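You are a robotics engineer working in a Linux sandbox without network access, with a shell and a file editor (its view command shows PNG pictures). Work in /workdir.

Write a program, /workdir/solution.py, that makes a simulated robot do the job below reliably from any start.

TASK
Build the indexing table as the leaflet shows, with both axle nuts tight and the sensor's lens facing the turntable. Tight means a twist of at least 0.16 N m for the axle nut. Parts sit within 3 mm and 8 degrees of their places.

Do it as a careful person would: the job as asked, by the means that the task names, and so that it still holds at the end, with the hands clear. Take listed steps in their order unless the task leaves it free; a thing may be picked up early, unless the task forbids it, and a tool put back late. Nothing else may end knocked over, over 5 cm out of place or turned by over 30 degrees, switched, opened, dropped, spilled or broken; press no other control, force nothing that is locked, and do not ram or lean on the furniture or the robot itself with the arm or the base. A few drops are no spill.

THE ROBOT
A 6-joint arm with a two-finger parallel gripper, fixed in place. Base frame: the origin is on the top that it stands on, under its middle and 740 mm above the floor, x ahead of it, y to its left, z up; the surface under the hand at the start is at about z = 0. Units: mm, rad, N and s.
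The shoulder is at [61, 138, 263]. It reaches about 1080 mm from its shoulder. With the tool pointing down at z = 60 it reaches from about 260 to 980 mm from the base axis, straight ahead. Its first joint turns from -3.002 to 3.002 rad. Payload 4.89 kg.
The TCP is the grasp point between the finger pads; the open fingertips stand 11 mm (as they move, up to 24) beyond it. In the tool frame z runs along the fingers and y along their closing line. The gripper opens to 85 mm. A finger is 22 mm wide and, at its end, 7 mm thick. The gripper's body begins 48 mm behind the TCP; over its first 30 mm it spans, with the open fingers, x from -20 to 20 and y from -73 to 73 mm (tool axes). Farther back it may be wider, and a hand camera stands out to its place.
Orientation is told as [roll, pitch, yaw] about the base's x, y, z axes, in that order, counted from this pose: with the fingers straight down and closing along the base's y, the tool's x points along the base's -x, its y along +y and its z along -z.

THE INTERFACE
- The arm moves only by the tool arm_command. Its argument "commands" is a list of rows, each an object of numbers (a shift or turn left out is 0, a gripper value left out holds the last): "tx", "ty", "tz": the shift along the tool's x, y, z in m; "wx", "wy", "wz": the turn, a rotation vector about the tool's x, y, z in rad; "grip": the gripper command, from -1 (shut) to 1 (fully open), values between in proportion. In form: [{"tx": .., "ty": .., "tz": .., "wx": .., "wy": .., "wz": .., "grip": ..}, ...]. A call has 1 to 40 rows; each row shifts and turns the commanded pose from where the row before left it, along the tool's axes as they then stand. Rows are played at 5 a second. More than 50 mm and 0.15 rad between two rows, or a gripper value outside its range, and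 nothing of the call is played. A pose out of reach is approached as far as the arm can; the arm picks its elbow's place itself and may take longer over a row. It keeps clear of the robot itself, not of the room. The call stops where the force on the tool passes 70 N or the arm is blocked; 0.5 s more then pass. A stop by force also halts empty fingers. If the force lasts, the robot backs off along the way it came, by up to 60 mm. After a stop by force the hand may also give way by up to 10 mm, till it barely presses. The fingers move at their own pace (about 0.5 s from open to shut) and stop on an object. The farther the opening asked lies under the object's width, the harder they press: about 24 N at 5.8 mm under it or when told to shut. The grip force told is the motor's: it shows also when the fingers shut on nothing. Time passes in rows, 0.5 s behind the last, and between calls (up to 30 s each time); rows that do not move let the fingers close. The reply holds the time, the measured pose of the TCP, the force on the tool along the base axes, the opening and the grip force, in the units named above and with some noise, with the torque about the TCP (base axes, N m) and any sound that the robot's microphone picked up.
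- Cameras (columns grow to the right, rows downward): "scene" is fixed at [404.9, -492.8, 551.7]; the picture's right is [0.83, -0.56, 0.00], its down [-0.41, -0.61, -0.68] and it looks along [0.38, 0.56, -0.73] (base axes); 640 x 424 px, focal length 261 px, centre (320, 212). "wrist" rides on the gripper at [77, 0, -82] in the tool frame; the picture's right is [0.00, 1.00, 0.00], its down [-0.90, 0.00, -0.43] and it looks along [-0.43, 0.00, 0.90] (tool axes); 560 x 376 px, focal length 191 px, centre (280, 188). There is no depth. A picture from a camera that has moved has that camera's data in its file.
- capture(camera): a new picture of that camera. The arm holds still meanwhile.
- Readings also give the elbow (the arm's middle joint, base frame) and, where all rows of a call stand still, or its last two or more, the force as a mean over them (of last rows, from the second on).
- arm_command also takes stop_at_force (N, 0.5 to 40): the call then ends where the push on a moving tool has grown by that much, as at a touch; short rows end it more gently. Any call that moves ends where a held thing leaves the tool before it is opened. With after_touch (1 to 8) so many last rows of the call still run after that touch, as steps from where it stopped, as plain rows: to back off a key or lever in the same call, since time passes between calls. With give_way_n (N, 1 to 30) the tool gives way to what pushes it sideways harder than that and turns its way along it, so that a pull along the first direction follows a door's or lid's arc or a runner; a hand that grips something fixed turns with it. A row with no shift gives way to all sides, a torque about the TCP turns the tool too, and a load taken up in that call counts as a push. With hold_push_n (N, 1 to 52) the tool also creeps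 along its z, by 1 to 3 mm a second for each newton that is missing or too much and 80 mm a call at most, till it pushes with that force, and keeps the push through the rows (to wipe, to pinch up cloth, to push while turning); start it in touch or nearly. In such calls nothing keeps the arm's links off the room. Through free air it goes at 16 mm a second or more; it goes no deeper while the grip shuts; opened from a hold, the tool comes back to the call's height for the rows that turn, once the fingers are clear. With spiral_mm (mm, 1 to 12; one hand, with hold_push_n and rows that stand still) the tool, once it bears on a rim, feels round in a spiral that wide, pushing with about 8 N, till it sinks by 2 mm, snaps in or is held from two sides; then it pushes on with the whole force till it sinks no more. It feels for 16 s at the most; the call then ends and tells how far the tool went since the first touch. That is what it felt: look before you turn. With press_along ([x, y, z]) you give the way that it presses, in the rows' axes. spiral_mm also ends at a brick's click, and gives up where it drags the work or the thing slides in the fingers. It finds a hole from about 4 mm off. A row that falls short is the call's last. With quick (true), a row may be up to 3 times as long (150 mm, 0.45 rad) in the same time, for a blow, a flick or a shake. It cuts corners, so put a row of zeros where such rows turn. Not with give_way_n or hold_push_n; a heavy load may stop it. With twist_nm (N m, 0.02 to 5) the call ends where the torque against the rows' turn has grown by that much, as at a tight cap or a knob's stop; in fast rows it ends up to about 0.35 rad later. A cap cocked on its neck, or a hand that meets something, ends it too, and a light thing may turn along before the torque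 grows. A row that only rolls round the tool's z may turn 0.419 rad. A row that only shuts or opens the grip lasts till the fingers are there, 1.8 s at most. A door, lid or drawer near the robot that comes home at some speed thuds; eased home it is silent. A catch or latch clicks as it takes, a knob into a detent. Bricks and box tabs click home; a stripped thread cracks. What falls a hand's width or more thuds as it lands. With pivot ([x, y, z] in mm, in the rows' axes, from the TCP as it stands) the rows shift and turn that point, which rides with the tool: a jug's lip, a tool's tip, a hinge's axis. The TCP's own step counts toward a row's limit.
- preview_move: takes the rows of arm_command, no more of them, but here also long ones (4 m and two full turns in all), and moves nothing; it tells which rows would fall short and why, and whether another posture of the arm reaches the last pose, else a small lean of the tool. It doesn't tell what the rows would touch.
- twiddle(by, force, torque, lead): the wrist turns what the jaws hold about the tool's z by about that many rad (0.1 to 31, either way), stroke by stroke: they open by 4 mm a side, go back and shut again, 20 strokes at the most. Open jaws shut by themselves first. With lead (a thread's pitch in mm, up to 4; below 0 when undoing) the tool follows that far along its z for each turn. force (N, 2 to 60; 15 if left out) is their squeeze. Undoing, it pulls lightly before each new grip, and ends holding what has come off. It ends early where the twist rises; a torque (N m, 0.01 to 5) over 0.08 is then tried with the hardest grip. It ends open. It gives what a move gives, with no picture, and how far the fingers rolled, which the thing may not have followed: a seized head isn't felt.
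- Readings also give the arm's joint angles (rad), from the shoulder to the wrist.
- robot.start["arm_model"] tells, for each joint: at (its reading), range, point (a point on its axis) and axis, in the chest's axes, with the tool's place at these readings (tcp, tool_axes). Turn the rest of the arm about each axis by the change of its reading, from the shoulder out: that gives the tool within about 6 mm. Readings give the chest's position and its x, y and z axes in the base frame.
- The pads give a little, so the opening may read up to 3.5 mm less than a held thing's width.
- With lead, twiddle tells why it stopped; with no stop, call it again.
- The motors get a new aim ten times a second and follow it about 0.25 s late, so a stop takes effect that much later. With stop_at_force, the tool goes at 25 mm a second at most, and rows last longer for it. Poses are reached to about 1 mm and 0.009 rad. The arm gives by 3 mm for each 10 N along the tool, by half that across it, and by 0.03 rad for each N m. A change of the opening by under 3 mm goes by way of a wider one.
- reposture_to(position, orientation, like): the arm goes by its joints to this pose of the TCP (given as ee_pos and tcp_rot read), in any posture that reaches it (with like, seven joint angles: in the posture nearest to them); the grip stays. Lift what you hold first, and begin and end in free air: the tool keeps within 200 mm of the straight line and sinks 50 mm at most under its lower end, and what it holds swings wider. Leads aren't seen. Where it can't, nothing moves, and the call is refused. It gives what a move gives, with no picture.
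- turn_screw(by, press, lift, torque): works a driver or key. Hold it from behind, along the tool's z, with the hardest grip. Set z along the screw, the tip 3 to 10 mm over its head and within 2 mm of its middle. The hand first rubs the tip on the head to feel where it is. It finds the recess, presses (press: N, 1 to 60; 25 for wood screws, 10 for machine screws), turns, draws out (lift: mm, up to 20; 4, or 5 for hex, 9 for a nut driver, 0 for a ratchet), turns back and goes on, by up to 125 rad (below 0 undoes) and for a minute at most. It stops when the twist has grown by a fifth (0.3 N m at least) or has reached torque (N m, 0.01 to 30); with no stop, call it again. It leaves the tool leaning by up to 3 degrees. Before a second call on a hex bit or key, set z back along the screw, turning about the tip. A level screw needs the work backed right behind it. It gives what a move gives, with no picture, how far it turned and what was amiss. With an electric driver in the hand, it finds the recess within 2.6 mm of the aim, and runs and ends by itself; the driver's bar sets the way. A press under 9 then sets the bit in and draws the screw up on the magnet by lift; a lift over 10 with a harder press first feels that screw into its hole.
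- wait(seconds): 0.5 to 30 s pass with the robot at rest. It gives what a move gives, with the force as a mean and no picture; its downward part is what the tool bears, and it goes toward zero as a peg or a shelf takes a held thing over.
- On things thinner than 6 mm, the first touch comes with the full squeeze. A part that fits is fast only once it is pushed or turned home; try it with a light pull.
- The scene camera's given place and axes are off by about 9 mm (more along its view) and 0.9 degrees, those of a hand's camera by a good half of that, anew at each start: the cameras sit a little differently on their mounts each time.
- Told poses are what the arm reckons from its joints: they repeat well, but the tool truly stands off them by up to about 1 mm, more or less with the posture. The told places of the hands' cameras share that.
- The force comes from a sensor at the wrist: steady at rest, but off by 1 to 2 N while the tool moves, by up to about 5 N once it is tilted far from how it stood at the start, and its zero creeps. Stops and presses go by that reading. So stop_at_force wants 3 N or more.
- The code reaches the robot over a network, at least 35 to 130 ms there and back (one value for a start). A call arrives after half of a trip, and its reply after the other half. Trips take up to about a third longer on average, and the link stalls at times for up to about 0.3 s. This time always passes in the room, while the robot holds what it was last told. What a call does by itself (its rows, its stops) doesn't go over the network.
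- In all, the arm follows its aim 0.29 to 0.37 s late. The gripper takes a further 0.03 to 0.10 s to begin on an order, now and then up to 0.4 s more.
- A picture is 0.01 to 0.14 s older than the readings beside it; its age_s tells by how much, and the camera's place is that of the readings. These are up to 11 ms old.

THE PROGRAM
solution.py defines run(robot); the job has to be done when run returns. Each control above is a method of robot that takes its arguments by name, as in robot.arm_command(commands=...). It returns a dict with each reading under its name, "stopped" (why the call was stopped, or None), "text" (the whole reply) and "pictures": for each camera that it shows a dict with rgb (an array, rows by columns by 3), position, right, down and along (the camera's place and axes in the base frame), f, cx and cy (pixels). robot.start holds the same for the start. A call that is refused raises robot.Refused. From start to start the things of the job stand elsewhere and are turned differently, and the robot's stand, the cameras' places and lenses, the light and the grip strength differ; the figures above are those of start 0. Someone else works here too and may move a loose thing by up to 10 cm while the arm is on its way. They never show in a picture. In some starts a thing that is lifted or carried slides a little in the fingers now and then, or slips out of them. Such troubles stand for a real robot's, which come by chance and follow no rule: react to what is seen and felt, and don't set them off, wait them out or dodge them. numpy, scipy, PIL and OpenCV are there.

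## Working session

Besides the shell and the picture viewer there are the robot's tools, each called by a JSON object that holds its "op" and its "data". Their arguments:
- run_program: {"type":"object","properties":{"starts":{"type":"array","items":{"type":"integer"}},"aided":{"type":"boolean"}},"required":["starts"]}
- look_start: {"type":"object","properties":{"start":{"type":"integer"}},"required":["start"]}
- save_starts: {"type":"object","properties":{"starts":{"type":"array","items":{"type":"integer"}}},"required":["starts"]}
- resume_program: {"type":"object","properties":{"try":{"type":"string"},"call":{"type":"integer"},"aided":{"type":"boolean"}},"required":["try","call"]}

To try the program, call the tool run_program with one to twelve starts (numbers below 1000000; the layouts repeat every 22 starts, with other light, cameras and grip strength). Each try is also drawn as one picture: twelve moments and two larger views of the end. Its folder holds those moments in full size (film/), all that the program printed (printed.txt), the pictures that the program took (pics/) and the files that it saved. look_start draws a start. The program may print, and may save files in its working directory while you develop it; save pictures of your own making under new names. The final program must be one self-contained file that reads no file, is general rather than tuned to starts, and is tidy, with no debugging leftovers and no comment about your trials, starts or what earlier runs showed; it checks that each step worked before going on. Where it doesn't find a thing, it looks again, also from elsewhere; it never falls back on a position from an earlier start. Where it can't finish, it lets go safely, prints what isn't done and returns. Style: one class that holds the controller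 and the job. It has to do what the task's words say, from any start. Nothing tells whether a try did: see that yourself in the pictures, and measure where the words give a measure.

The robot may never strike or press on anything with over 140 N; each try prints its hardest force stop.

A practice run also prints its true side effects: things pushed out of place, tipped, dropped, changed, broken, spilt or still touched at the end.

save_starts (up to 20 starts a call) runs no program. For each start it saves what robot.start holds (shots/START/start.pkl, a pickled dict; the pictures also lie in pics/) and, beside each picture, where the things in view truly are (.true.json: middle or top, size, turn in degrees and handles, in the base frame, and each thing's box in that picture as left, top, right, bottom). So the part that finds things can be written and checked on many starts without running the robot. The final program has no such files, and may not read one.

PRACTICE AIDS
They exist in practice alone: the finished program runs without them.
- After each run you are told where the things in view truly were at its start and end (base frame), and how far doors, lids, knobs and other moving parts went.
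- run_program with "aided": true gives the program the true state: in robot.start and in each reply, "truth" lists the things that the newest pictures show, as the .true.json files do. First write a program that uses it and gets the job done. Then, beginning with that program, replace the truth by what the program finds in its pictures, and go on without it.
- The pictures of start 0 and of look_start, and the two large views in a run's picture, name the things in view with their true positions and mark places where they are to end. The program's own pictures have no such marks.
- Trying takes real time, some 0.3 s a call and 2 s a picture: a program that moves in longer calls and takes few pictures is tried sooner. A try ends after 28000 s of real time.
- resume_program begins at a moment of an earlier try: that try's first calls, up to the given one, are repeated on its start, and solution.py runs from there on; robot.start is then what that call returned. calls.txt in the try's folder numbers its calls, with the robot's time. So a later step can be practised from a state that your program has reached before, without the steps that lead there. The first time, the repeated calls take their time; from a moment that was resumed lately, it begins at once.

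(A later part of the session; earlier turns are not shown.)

```bash
cd /workdir && cat src/e_job.py
```

```text
# -------------------------------------------------------------------- the job

def leaflet_step(kind, onto, seat, peg):
    """A part, what it goes onto, its seat there and the height of the peg over that seat."""
    return Record(kind=kind, onto=onto, seat=seat, peg=peg)


STEPS = [leaflet_step("long spacer", "base", (-10, 0, 12), 77),
         leaflet_step("short spacer", "base", (90, 0, 12), 71),
         leaflet_step("drive wheel", "base", (90, 0, 22), 61),
         leaflet_step("star wheel", "base", (-10, 0, 29), 60),
         leaflet_step("hand wheel", "drive wheel", (0, 0, 34), 27),
         leaflet_step("turntable", "star wheel", (0, 0, 27), 33),
         leaflet_step("nut", "base", (-10, 0, 77), 12),
         leaflet_step("nut", "base", (90, 0, 71), 12),
         leaflet_step("nest", "turntable", (50, 0, 6), 7),
         leaflet_step("nest", "turntable", (0, 50, 6), 7),
         leaflet_step("nest", "turntable", (0, -50, 6), 7),
         leaflet_step("nest", "turntable", (-50, 0, 6), 7),
         leaflet_step("sensor", "base", (-112, 0, 62), 16)]
HEADROOM = 61.0     # how far the TCP keeps over things on its way
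SURE = 0.5          # the share of a model's edges that a picture has to bear out
TOUCH = 7.0         # the force that ends a guarded move
THREAD_START = 7.0  # how far over its seat a nut rests before it is turned
THREAD_LEAD = 1.25
TIGHT = 0.16        # N m
SEATED = 2.3        # how far over its seat a part may seem to be
STILL = {"tz": 0.0}


class TableBuilder:
    """The arm's controller and the job.  A RuntimeError tells that a step has to be tried again."""

    def __init__(self, robot):
        self.robot = robot
        self.mount = self.carried = None
        self.loose, self.built = [], []
        self.aim = np.eye(4)
        self.note(robot.start)
        first = make_view(robot.start["pictures"]["wrist"], self.tool, self.opening)
        self.camera_to_tool = np.linalg.inv(first.told) @ self.tool
        self.bearing = self.bench_bearing()

    # ---- moving

    def note(self, reply):
        self.tool = tool_pose(reply["ee_pos"], *reply["tcp_rot"][::-1])
        self.opening = reply["grip_width"]
        if reply["stopped"] or np.linalg.norm(self.tool[:3, 3] - self.aim[:3, 3]) > 3:
            self.aim = self.tool
        if self.carried and self.opening < 8:
            lost, self.carried = self.carried, None
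            raise RuntimeError(f"the {lost.kind} has slipped out of the fingers")
        return reply

    def rows(self, path, step=45.0):
        """The rows that lead the aim along a path, which it takes as done."""
        rows = []
        for pose in path:
            shift = unapply(self.aim, pose[:3, 3])
            turn = Rotation.from_matrix(self.aim[:3, :3].T @ pose[:3, :3]).as_rotvec()
            count = 1 + int(max(np.linalg.norm(shift) / step, np.linalg.norm(turn) / 0.148))
            for index in range(count):
                own = Rotation.from_rotvec(-turn * index / count).apply(shift) / 1000
                rows.append(dict(zip(("tx", "ty", "tz", "wx", "wy", "wz"), (np.r_[own, turn] / count).tolist())))
            self.aim = pose
        return rows

    def play(self, rows, **options):
        """Plays the rows and tells whether they ran to their end."""
        for first in range(0, len(rows), 40):
            reply = self.robot.arm_command(commands=rows[first:first + 40], **options)
            if reply["stopped"]:
                break
        return not self.note(reply)["stopped"]

    def go(self, pose, step=45.0, **options):
        return self.play(self.rows([pose], step) + 2 * [STILL], **options)

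    def follow(self, corners):
        """Goes through a list of coordinates, keeping to what the arm reaches."""
        self.aim = self.tool
        corners = [coordinates(self.tool)] + corners
        path = [self.tool] + [pose for leg in zip(corners, corners[1:]) for pose in sweep(*leg)]
        if not self.play(self.rows(path[1:]) + 2 * [STILL]) or np.linalg.norm(self.tool - path[-1]) > 8:
            self.go(self.aim @ placed(0, 0, -40), 4, stop_at_force=TOUCH)
            raise RuntimeError("the arm did not get to its goal")

    def cruise(self):
        """The TCP's height on the way: over everything, also with what hangs from the hand."""
        top = max((apply(thing.pose, rims_of(thing.kind))[:, 2].max() for thing in self.others()), default=90)
        hang = -(rims_of(self.carried.kind) @ (self.tool @ self.held)[2, :3]).min() if self.carried else 0
        return top + hang + HEADROOM

    def travel(self, goal, height=None):
        """Up, across and down to a pose, or to the nearest one in reach."""
        floor = np.where(np.arange(6) == 2, self.cruise() if height is None else height, -np.inf)
        start, end = coordinates(self.tool), coordinates(goal)
        self.follow([np.maximum(start, floor), np.maximum(end, floor), end])

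    def settle(self, pose, point=np.zeros(3)):
        """Brings a point of the tool over where the pose has it, as the joints' friction leaves it off."""
        for _ in range(4):
            miss = (apply(pose, point) - apply(self.tool, point))[:2]
            if np.linalg.norm(miss) < 0.5:
                return
            self.go(placed(*0.8 * miss, 0) @ self.aim)

    def grip(self, opening):
        self.play([{"grip": float(np.clip(opening / 42.5 - 1, -1, 1))}, STILL])

    def holds(self, kind):
        return -4.5 < self.opening - PARTS[kind].width < 5

    # ---- looking

    def look(self):
        view = make_view(self.robot.capture(camera="wrist")["pictures"]["wrist"], self.tool, self.opening)
        view.tool = self.tool = view.told @ self.camera_to_tool
        return mount_view(view, np.eye(4), 22) if self.mount is None else mount_view(view, self.mount)

    def look_from(self, pose, height=None):
        self.travel(pose, height)
        return self.look()

    def bench_bearing(self):
        """The direction in which the mat runs out from the robot."""
        pictures = self.robot.start["pictures"]
        views = [make_view(pictures[camera], self.tool, self.opening) for camera in ("scene", "wrist")]
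        mount_view(views[1], np.eye(4), 22)
        plan = bench_map(views, SHOULDER, 1000, 10)
        strip = np.array([[(x, y, 0) for x in range(200, 900, 20) for y in range(-150, 151, 30)]])
        bench = plan.shares["mat"] + 0.7 * plan.shares["slate"]
        return max(np.arange(-2.4, 2.8, 0.05),
                   key=lambda bearing: read_plan(plan, bench, apply(placed(*SHOULDER, bearing), strip)).mean())

    def overview(self, yaw=0.0, height=200):
        """Pictures of the whole bench."""
        poses = [tool_pose(from_polar(self.bearing, distance, 240), self.bearing + yaw, lean)
                 for distance, lean in ((680, 0.3), (860, 0), (500, 0.3), (330, 0.6))]
        self.travel(poses[0], height)
        self.grip(85)
        return [self.look()] + [self.look_from(pose) for pose in poses[1:]]

    def map_of(self, views):
        return bench_map(views, from_polar(self.bearing, 520, 0), 600)

    def survey(self, attempt):
        """Calibrates the wrist camera on the base and finds the parts."""
        views = self.overview(0.5 * np.sin(2 * attempt), 320)
        base = rough_base(self.map_of(views))
        if base is None:
            raise RuntimeError("the base is not to be seen")
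        spot, bearing = base.pose[:2, 3], polar(base.pose[:3, 3])[0]
        stances = ((-2.6, 200, 0), (-1.5, 135, 0.3), (0, 135, 0), (0, 200, 0.4), (1.2, 135, 0), (2.2, 150, 0.3))
        close = [self.look_from(tool_pose([*spot, height], bearing + yaw, lean), 0) for yaw, height, lean in stances]
        mount = rough_mount(close, base)
        if mount is None:
            raise RuntimeError("the base is not clear in the pictures")
        views += close
        mount = calibrate(views, [base], mount, (3, 3, 2, 1.5, 1, 0.8))
        if fit(views, [base], [], np.zeros(6)).quality < 0.65:
            raise RuntimeError("the pictures of the base disagree")
        self.built = [base]
        self.mat = mat_of(self.map_of(views))
        self.loose = detect(views, self.mat.plan, self.missing(), self.built, base.pose[2, 3])
        self.mount = calibrate(views, self.built + self.loose, mount, (1.2, 0.8, 0.8))

    def others(self, *things):
        return [other for other in self.built + self.loose if all(other is not thing for thing in things)]

    def forget(self, thing):
        self.loose = [other for other in self.loose if other is not thing]

    def table_z(self):
        return self.built[0].pose[2, 3]

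    def missing(self):
        return [kind for kind, part in PARTS.items() if sum(thing.kind == kind for thing in self.others()) < part.count]

    def update_loose(self, views):
        """Forgets the loose parts that the pictures show to be gone, and looks for the missing ones."""
        def still_there(thing):
            view, = best_views(views, thing.pose, 1)
            found = locate([view], thing, self.others(thing), 3, 1.5, 0)
            in_sight = found.seen > 30 and gap(view.camera, thing.pose) < view.camera[2, 3]
            return found.quality > 0.4 or not in_sight

        self.loose = list(filter(still_there, self.loose))
        if self.missing():
            self.loose += detect(views, self.map_of(views), self.missing(), self.others(), self.table_z())

    def inspect(self, kind, spot):
        """Looks from four sides how a part lies near a spot."""
        (bearing, distance), height = polar(spot), 100 + 1.4 * PARTS[kind].outer
        views = [self.look_from(tool_pose(from_polar(bearing, max(distance + out, 300), height), bearing + yaw, lean))
                 for yaw, out, lean in ((-1.5, 0, 0), (0, 0, 0.1), (0, 100, 0.5), (1.5, 0, 0))]
        clues = [evidence(view, kind, self.others(), self.mat.border) for view in views]
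        return locate_fallen(views, clues, kind, np.r_[spot, self.table_z()], self.built)

    def hunt(self, kind, views, more_spots):
        """Looks for a missing part, which may lie in any attitude and on top of other things."""
        known = self.others()
        self.see_built(best_views(views, self.built[0].pose), [])
        self.update_loose(views)
        spots = []
        for thing in self.others(*known):
            if thing.kind == kind:
                self.forget(thing)
                spots.append(thing.pose[:2, 3])
        spots += fallen_spots(views, lambda view: evidence(view, kind, self.others(), self.mat.border),
                              kind, self.built[0].pose[:2, 3])
        best = Record(quality=0.0)
        for spot in spots + more_spots:
            if best.quality < SURE:
                best = max(best, self.inspect(kind, spot), key=lambda found: found.quality)
        if best.quality > 0.35:
            self.loose.append(Record(kind=kind, pose=best.pose))

    def find(self, step):
        """The loose part to take for a step.  One that is missing or has fallen comes first."""
        pegs = [self.seat_of(other)[:2, 3] for other in STEPS[6:] if self.parts_built(other.onto)]
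        for yaw, more_spots in ((0.0, []), (-0.9, pegs), (0.7, [])):
            if step.kind in self.missing():
                self.hunt(step.kind, self.overview(yaw), more_spots)
        found = [thing for thing in self.loose if thing.kind == step.kind]
        if not found:
            raise LookupError(f"the {step.kind} is not to be seen")
        return min(found, key=lambda thing: (thing.pose[2, 3] < self.table_z() + 4, gap(thing.pose, self.seat_of(step))))

    def parts_built(self, *kinds):
        return [thing for thing in self.built if thing.kind in kinds]

    def seat_of(self, step):
        return self.parts_built(step.onto)[0].pose @ placed(*step.seat)

    def see_built(self, views, others):
        """Updates where the assembly stands and how its wheels are turned."""
        for grid, enough in (((3, 1), 0.4), ((120, 4, np.arange(-12, 13) * 0.05), 0.6)):
            start = search(views, self.built, others, *grid)[0]
            found = fit(views, self.built, others, (9, 9, 0.1, 0, 0, 0.01), start)
            if found.quality > enough:
                break
        else:
            raise RuntimeError("the assembly is not where it was")
        for thing in self.built:
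            thing.pose = found.motion @ thing.pose
        for wheel in self.parts_built("drive wheel", "star wheel", "hand wheel", "turntable"):
            group = [wheel] + (self.parts_built("nest") if wheel.kind == "turntable" else [])
            around = self.others(*group) + others
            found = fit(views, group, around, (0.5, 0.5, 0, 0, 0, 0.02), spreads=(3, 2, 1.3, 0.9, 0.8))
            if found.quality < 0.7 and wheel.kind in ("drive wheel", "hand wheel"):
                spun = locate(views, wheel, around, 0, 1.2, FULL)
                found = spun if spun.quality > found.quality + 0.1 and spun.seen > 0.7 * found.seen else found
            if found.quality > SURE and found.seen > 25:
                motion = spin(wheel.pose, yaw_of(found.motion))
                for thing in group:
                    thing.pose = motion @ thing.pose

    def see_on_peg(self, step, seat, rests=0.0):
        """Looks how much too high a part sits on its peg; in doubt, from a second and third side too."""
        over = raised(self.tool, max(135 - self.tool[2, 3], 0))
        slack = (0.3, 0.3, 3, 0, 0, 0.1 if PARTS[step.kind].period else 0)
        thing, views = Record(kind=step.kind, pose=seat), []
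        for aside in ([0, -60, 0], [-50, 0, 10], [50, -10, 10]):
            views.append(self.look_from(placed(*turn_z(self.bearing) @ aside) @ over, 135))
            self.see_built(views, [thing])
            thing.pose = frame(self.seat_of(step)[:3, 3], seat[:3, :3])
            found = max((fit(views, [thing], self.built, slack, placed(0, 0, z)) for z in range(0, step.peg + 2, 2)),
                        key=lambda f: f.quality - 0.002 * f.motion[2, 3])
            excess = found.motion[2, 3] - rests
            if found.quality > SURE and excess < 1.5:
                break
        if found.quality < 0.35:
            raise RuntimeError(f"the {step.kind} is not on its peg")
        thing.pose = found.pose
        return thing, excess

    # ---- planning

    def room_at(self, points, things):
        """How far the points are from the things, the robot's stand and the leaflet, which leans off the mat."""
        leaflet = 0.89 * read_plan(self.mat.plan, self.mat.room, points) + 0.45 * points[..., 2]
        return np.minimum(clearance(points, things), leaflet)

    def merits(self, poses, opening, things):
        """Rates tool poses: the hand should be clear, upright and not wound up."""
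        balls = hand_balls(opening)
        points = np.array([apply(pose, balls[:, :3]) for pose in poses])
        room = (self.room_at(points, things) - balls[:, 3]).min(axis=1)
        leans, rolls = np.transpose([(lean_of(pose), posture(pose).roll) for pose in poses])
< truncated lines 294-297 >
...the best way to put a held part there."""
        turns = np.arange(0, FULL - 0.01, period or PARTS[kind].period or FULL / 24)
        options = [(turn, spin(seat, turn) @ seat @ np.linalg.inv(held)) for turn in turns]
        options = [(turn, pose) for turn, pose in options if reachable(pose) and reachable(raised(pose, 50))]
        if not options:
            return -np.inf, 0.0
        turns, poses = zip(*options)
        return max(zip(self.merits(poses, PARTS[kind].width + 10, things), turns))

    def choose_grasp(self, thing, seat):
        """The grasp that suits best both where the part lies and where it is to go."""
        poses = grasps(thing, self.table_z())
        if not poses:
            raise RuntimeError(f"the {thing.kind} is out of reach")
        near = [other for other in self.others(thing) if gap(other.pose, thing.pose) < 300]
        merits = np.min([self.merits([backed_off(pose, back) for pose in poses], PARTS[thing.kind].width + 16, near)
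                         for back in (0, 18)], axis=0)
        if thing.kind == "sensor":  # the fingers keep off the lens where they can
            merits -= [25 * abs(pose[:3, 1] @ thing.pose[:3, 0]) for pose in poses]
        return poses[max(np.argsort(-merits)[:25], key=lambda index: merits[index] + self.best_placing(
            thing.kind, seat, np.linalg.inv(poses[index]) @ thing.pose, self.built)[0])]

    def way_out(self, thing):
        """The lift and the level shift after which a part can rise past whatever juts out over it."""
        rims = apply(thing.pose, rims_of(thing.kind))

        def merit(move):
            path = np.vstack([np.linspace(move * [0, 0, 1], move, 7), np.linspace(move, [*move[:2], 110], 7)])
            room = np.minimum(clearance(rims + path[:, None], self.others()).min(axis=1), 12)
            return (room.min() + room.mean()) / 2 - 0.02 * np.linalg.norm(move)

        rise = rims + np.arange(4, 90, 2)[:, None, None] * [0, 0, 1]
        if distance_to(rise, ROBOT_STAND).min() > 12 and clearance(rise, self.built[1:]).min() > -2:
            return np.array([0.0, 0.0, 25.0])
        return max((turn_z(heading) @ [length, 0, lift] for length in (0, 25, 50, 80, 120) for lift in (3, 10, 25, 42)
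                    for heading in polar(thing.pose[:3, 3])[0] + np.arange(14) * FULL / 14), key=merit)

    def free_spots(self, kind):
        """Bare places on the mat that are near the hand and well in reach, with their merits; best first."""
        spots = np.array([[from_polar(self.bearing + side / distance, distance, 5) for side in range(-270, 271, 30)]
                          for distance in range(380, 820, 30)])
        crank = Record(kind="drive wheel", pose=self.built[0].pose @ placed(90, 0, 0))
        room = np.minimum(self.room_at(spots, self.others() + [crank]) - PARTS[kind].outer, 35)
        merits = (room - 0.02 * np.linalg.norm(spots - self.tool[:3, 3], axis=2)).ravel()
        return [(merits[index], placed(*spots.reshape(-1, 3)[index, :2], self.table_z()))
                for index in np.argsort(-merits)[:60]]

    # ---- handling

    def pick(self, thing, seat):
        """Takes a part in the fingers, in a way that suits its seat, and lifts it."""
        kind, part = thing.kind, PARTS[thing.kind]
        swing, enough = (FULL, SURE) if upright(thing.pose) else (0, 0.25)
        grasp = self.choose_grasp(thing, seat)
        self.travel(backed_off(grasp, max(125 - grasp[2, 3], 55)))
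        self.grip(part.width + 16)
        above = self.look()
        found = locate([above], thing, self.others(thing), swing=swing)
        if found.quality < enough:
            self.forget(thing)
            if upright(thing.pose):
                self.update_loose([above])
            raise RuntimeError(f"the {kind} is no longer where it was")
        thing.pose, grasp = found.pose, found.motion @ grasp
        if abs(yaw_of(found.motion)) > 0.2:
            raise RuntimeError(f"the {kind} has been turned")
        self.follow([coordinates(backed_off(grasp, 45))])
        way_in = [within_reach(coordinates(backed_off(grasp, back))) for back in (36, 27, 18, 9)]
        self.play(self.rows(way_in + [grasp], 4.6) + 2 * [STILL], stop_at_force=TOUCH)
        if np.linalg.norm(grasp[:3, 3] - self.tool[:3, 3]) > 3.5:
            self.update_loose([above] + self.overview())
            raise RuntimeError(f"something is in the way of the fingers at the {kind}")
        beside = self.look()
        found = locate([above, beside], thing, self.others(thing), 2, 1, 0, z_slack=part.outer / 70)
        if fit([beside], [thing], self.others(thing), np.zeros(6), found.motion).quality < enough - 0.1:
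            raise RuntimeError(f"the {kind} is not between the fingers")
        thing.pose, grasp = found.pose, found.motion @ grasp
        if np.linalg.norm(grasp[:3, 3] - self.tool[:3, 3]) > 1.5:
            self.go(placed(*grasp[:3, 3] - self.tool[:3, 3]) @ self.aim, 2, stop_at_force=TOUCH)
        self.grip(0)
        self.forget(thing)
        if not self.holds(kind):
            self.grip(part.width + 16)
            raise RuntimeError(f"the fingers missed the {kind}")
        found = locate([self.look()], thing, self.others(), 3, 1, 0)
        self.held = np.linalg.inv(self.tool) @ (found.pose if found.quality > SURE else thing.pose)
        self.carried = thing
        move = self.way_out(thing)
        self.go(raised(self.aim, move[2]), 10)
        if move[:2].any():
            self.follow([coordinates(placed(*move[:2], 0) @ self.aim)])

    def see_carried(self, view):
        """Updates how the carried part lies in the fingers."""
        thing = self.carried
        thing.pose = self.tool @ self.held
        found = locate_held(view, thing)
        if found.quality < 0.35:
            raise RuntimeError(f"the {thing.kind} lies askew in the fingers")
        thing.pose, self.held = found.pose, np.linalg.inv(self.tool) @ found.pose

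    def push_home(self, seat):
        """Lowers the carried part onto its seat, feeling round and wiggling it where it sticks."""
        for short, remedy in ((1.5, "spiral"), (2, "wiggle"), (3, "spiral"), (3, "wiggle"), (3, None)):
            self.go(raised(self.aim, (seat - self.tool @ self.held)[2, 3] - 3), 2, stop_at_force=TOUCH)
            pose = self.tool @ self.held
            if gap(pose, seat) > 4.5:
                raise RuntimeError(f"the {self.carried.kind} has missed its peg")
            if pose[2, 3] < seat[2, 3] + short:
                return
            press = {"hold_push_n": 9, "press_along": (-self.tool[2, :3]).tolist()}
            if remedy == "spiral":
                self.play(5 * [STILL], spiral_mm=3, **press)
            elif remedy == "wiggle":
                swings = [spin(pose, 0.07 * np.sin(phase)) @ self.aim for phase in np.linspace(0, FULL, 16)]
                self.play(self.rows(swings), **press)
            self.aim = self.tool
        raise RuntimeError(f"the {self.carried.kind} does not go home")

    def place(self, step):
        """Puts the carried part on its peg and checks that it sits there."""
        kind = step.kind
        rests = THREAD_START if kind == "nut" else 0.0
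        ease, turn = self.best_placing(kind, self.seat_of(step), self.held, self.built)
        if ease < -40 or lean_of(self.tool) > HANDY_LEAN:
            raise RuntimeError(f"the {kind} needs another grip")
        turn = placed(0, 0, 0, turn)
        self.travel(raised(self.seat_of(step) @ turn @ np.linalg.inv(self.held), step.peg + 20))
        view = self.look()
        self.see_carried(view)
        self.see_built([view], [self.carried])
        seat = self.seat_of(step) @ turn
        goal = seat @ np.linalg.inv(self.held)
        if gap(goal, self.tool) > 25 or not reachable(goal) or self.merits([goal], PARTS[kind].width, self.built)[0] < -15:
            raise RuntimeError(f"the {kind} needs another grip")
        self.go(raised(goal, step.peg + 4), 4, stop_at_force=TOUCH)
        self.settle(goal, self.held[:3, 3])
        self.push_home(raised(seat, rests))
        self.release()
        thing, excess = self.see_on_peg(step, seat, rests)
        if excess > SEATED:
            self.loose.append(thing)
            raise RuntimeError(f"the {kind} sits {excess:.0f} mm too high")
        thing.pose = placed(*self.seat_of(step)[:3, 3] + [0, 0, rests], yaw_of(thing.pose))
        self.built.append(thing)

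    def release(self):
        self.carried = None
        self.grip(self.opening + 10)
        self.follow([coordinates(raised(self.tool, 45))])

    def set_down(self):
        """Lays the carried part on a bare place of the mat: upright or, if the hand cannot lean so far, on its side."""
        thing, options = self.carried, []
        lean = wrap(np.arctan2(self.held[0, 2], -self.held[2, 2]) - 0.39, QUARTER) + 0.39
        for merit, spot in self.free_spots(thing.kind):
            rest = laid_flat(thing.kind, frame(spot[:3, 3], (tool_pose(0, 0, lean) @ self.held)[:3, :3]), spot[2, 3])
            ease, turn = self.best_placing(thing.kind, rest, self.held, self.others(), FULL / 24)
            options.append((merit + ease, spin(rest, turn) @ rest))
        thing.pose = max(options, key=lambda option: option[0])[1]
        self.travel(raised(thing.pose @ np.linalg.inv(self.held), 45))
        self.go(raised(self.aim, -53), 2.5, stop_at_force=TOUCH)
        self.loose.append(thing)
        self.release()

    def move_aside(self, thing):
        self.pick(thing, self.free_spots(thing.kind)[0][1])
        self.set_down()

    def make_room(self, step):
        """Moves the loose parts that this step's part would cover or shut in."""
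        seat = self.seat_of(step)
        for thing in [thing for thing in self.loose if thing.kind != step.kind]:
            x, y, _ = unapply(seat, apply(thing.pose, rims_of(thing.kind))).T
            if min(solid.shape(x, y).min() for solid in MODELS[step.kind]) < 20:
                self.move_aside(thing)

    def square_up(self):
        """Turns the drive wheel back to where the leaflet has it, if a knock has spun it."""
        wheels, base = self.parts_built("drive wheel", "hand wheel"), self.built[0]
        for _ in range(6 if wheels else 0):
            back = np.clip(wrap(yaw_of(base.pose) - yaw_of(wheels[0].pose)), -0.8, 0.8)
            if abs(back) < 0.07:
                return
            kind, hub = wheels[-1].kind, placed(*wheels[-1].pose[:3, 3])
            grasp = grasp_pose(kind, hub, self.bearing + wrap(yaw_of(base.pose) - self.bearing, np.pi) - back / 2, 0)
            self.travel(raised(grasp, 60))
            self.grip(PARTS[kind].width + 10)
            if not self.go(grasp, 4, stop_at_force=TOUCH):
                raise RuntimeError(f"something is in the way of the fingers at the {kind}")
            self.grip(0)
            self.go(spin(hub, back) @ self.aim, twist_nm=0.5)
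            motion = spin(hub, yaw_of(self.tool) - yaw_of(grasp))
            for wheel in wheels:
                wheel.pose = motion @ wheel.pose
            self.release()
            self.see_built([self.look_from(placed(*turn_z(self.bearing) @ [50, -60, 0]) @ raised(grasp, 100))], [])

    def tidy_up(self):
        """Leaves the hand empty and the assembly in order, whatever went wrong before."""
        if self.carried:
            self.set_down()
        if self.built:
            self.square_up()

    def fit_part(self, step):
        self.tidy_up()
        thing = self.find(step)
        for _ in range(6):
            if upright(thing.pose):
                break
            self.move_aside(thing)
            if upright(thing.pose):
                self.forget(thing)
                thing = self.find(step)
        else:
            raise RuntimeError(f"the {step.kind} does not stand up")
        self.make_room(step)
        self.pick(thing, self.seat_of(step))
        self.place(step)

    def twist(self):
        """Twists the nut between the fingers as hard as they can, and tells the highest torque."""
        idle = self.robot.wait(seconds=0.5)["moment"][2]
        self.grip(0)
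        torques = [0.0, 0.0]
        while len(torques) < 18 and sorted(torques)[-2] < 1.3 * TIGHT:
            torques.append(self.note(self.robot.arm_command(commands=3 * [{"wz": 0.025}]))["moment"][2] - idle)
        self.grip(PARTS["nut"].width + 14)
        return sorted(torques)[-2]

    def tighten(self, step):
        """Runs the nut that rests on the thread down to its seat and twists it tight."""
        nut, seat = self.built[-1], self.seat_of(step)
        grasp = grasp_pose("nut", placed(*seat[:3, 3]), polar(seat[:3, 3])[0], 0)
        self.travel(raised(grasp, 35), grasp[2, 3] + 35)
        self.go(raised(grasp, THREAD_START + 3), 4, stop_at_force=TOUCH)
        for _ in range(4):
            self.go(raised(self.aim, max(grasp[2, 3] + 4 - self.aim[2, 3], 0)))
            self.settle(grasp)
            reply = self.note(self.robot.twiddle(by=18, force=20, torque=0.2, lead=THREAD_LEAD))
            self.aim = self.tool
            if reply["stopped"]:
                break
        self.follow([coordinates(raised(grasp, 1))])
        self.settle(grasp)
        torque = self.twist()
        self.follow([coordinates(raised(self.tool, 45))])
        self.built.pop()
        try:
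            excess = self.see_on_peg(step, seat)[1]
        finally:
            self.built.append(nut)
        print("TORQUE", torque, excess)
        if torque < TIGHT or excess > SEATED:
            raise RuntimeError("the nut is not tight on its seat")
        nut.pose = self.seat_of(step)

    # ---- the whole job

    def persist(self, action, attempts):
        """Calls action(attempt) till it goes through; the last trouble is passed on."""
        for attempt in range(attempts):
            try:
                return action(attempt)
            except (RuntimeError, self.robot.Refused) as trouble:
                if attempt == attempts - 1:
                    raise
                print(f"Trying again: {trouble}.")

    def withdraw(self):
        self.tidy_up()
        self.travel(tool_pose(from_polar(self.bearing, 560, 240), self.bearing, 0.3))

    def build(self):
        left = list(STEPS)
        try:
            self.persist(self.survey, 3)
            for step in STEPS:
                self.persist(lambda _: self.fit_part(step), 10)
                if step.kind == "nut":
                    self.persist(lambda _: self.tighten(step), 2)
                left.remove(step)
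            print("Done: the indexing table is built.")
        except (RuntimeError, LookupError, self.robot.Refused) as trouble:
            print(f"Not done: {', '.join(step.kind for step in left)}, because {trouble}.")
        try:
            self.persist(lambda _: self.withdraw(), 3)
        except (RuntimeError, self.robot.Refused) as trouble:
            print(f"The hand is not clear, because {trouble}.")


def run(robot):
    TableBuilder(robot).build()
```

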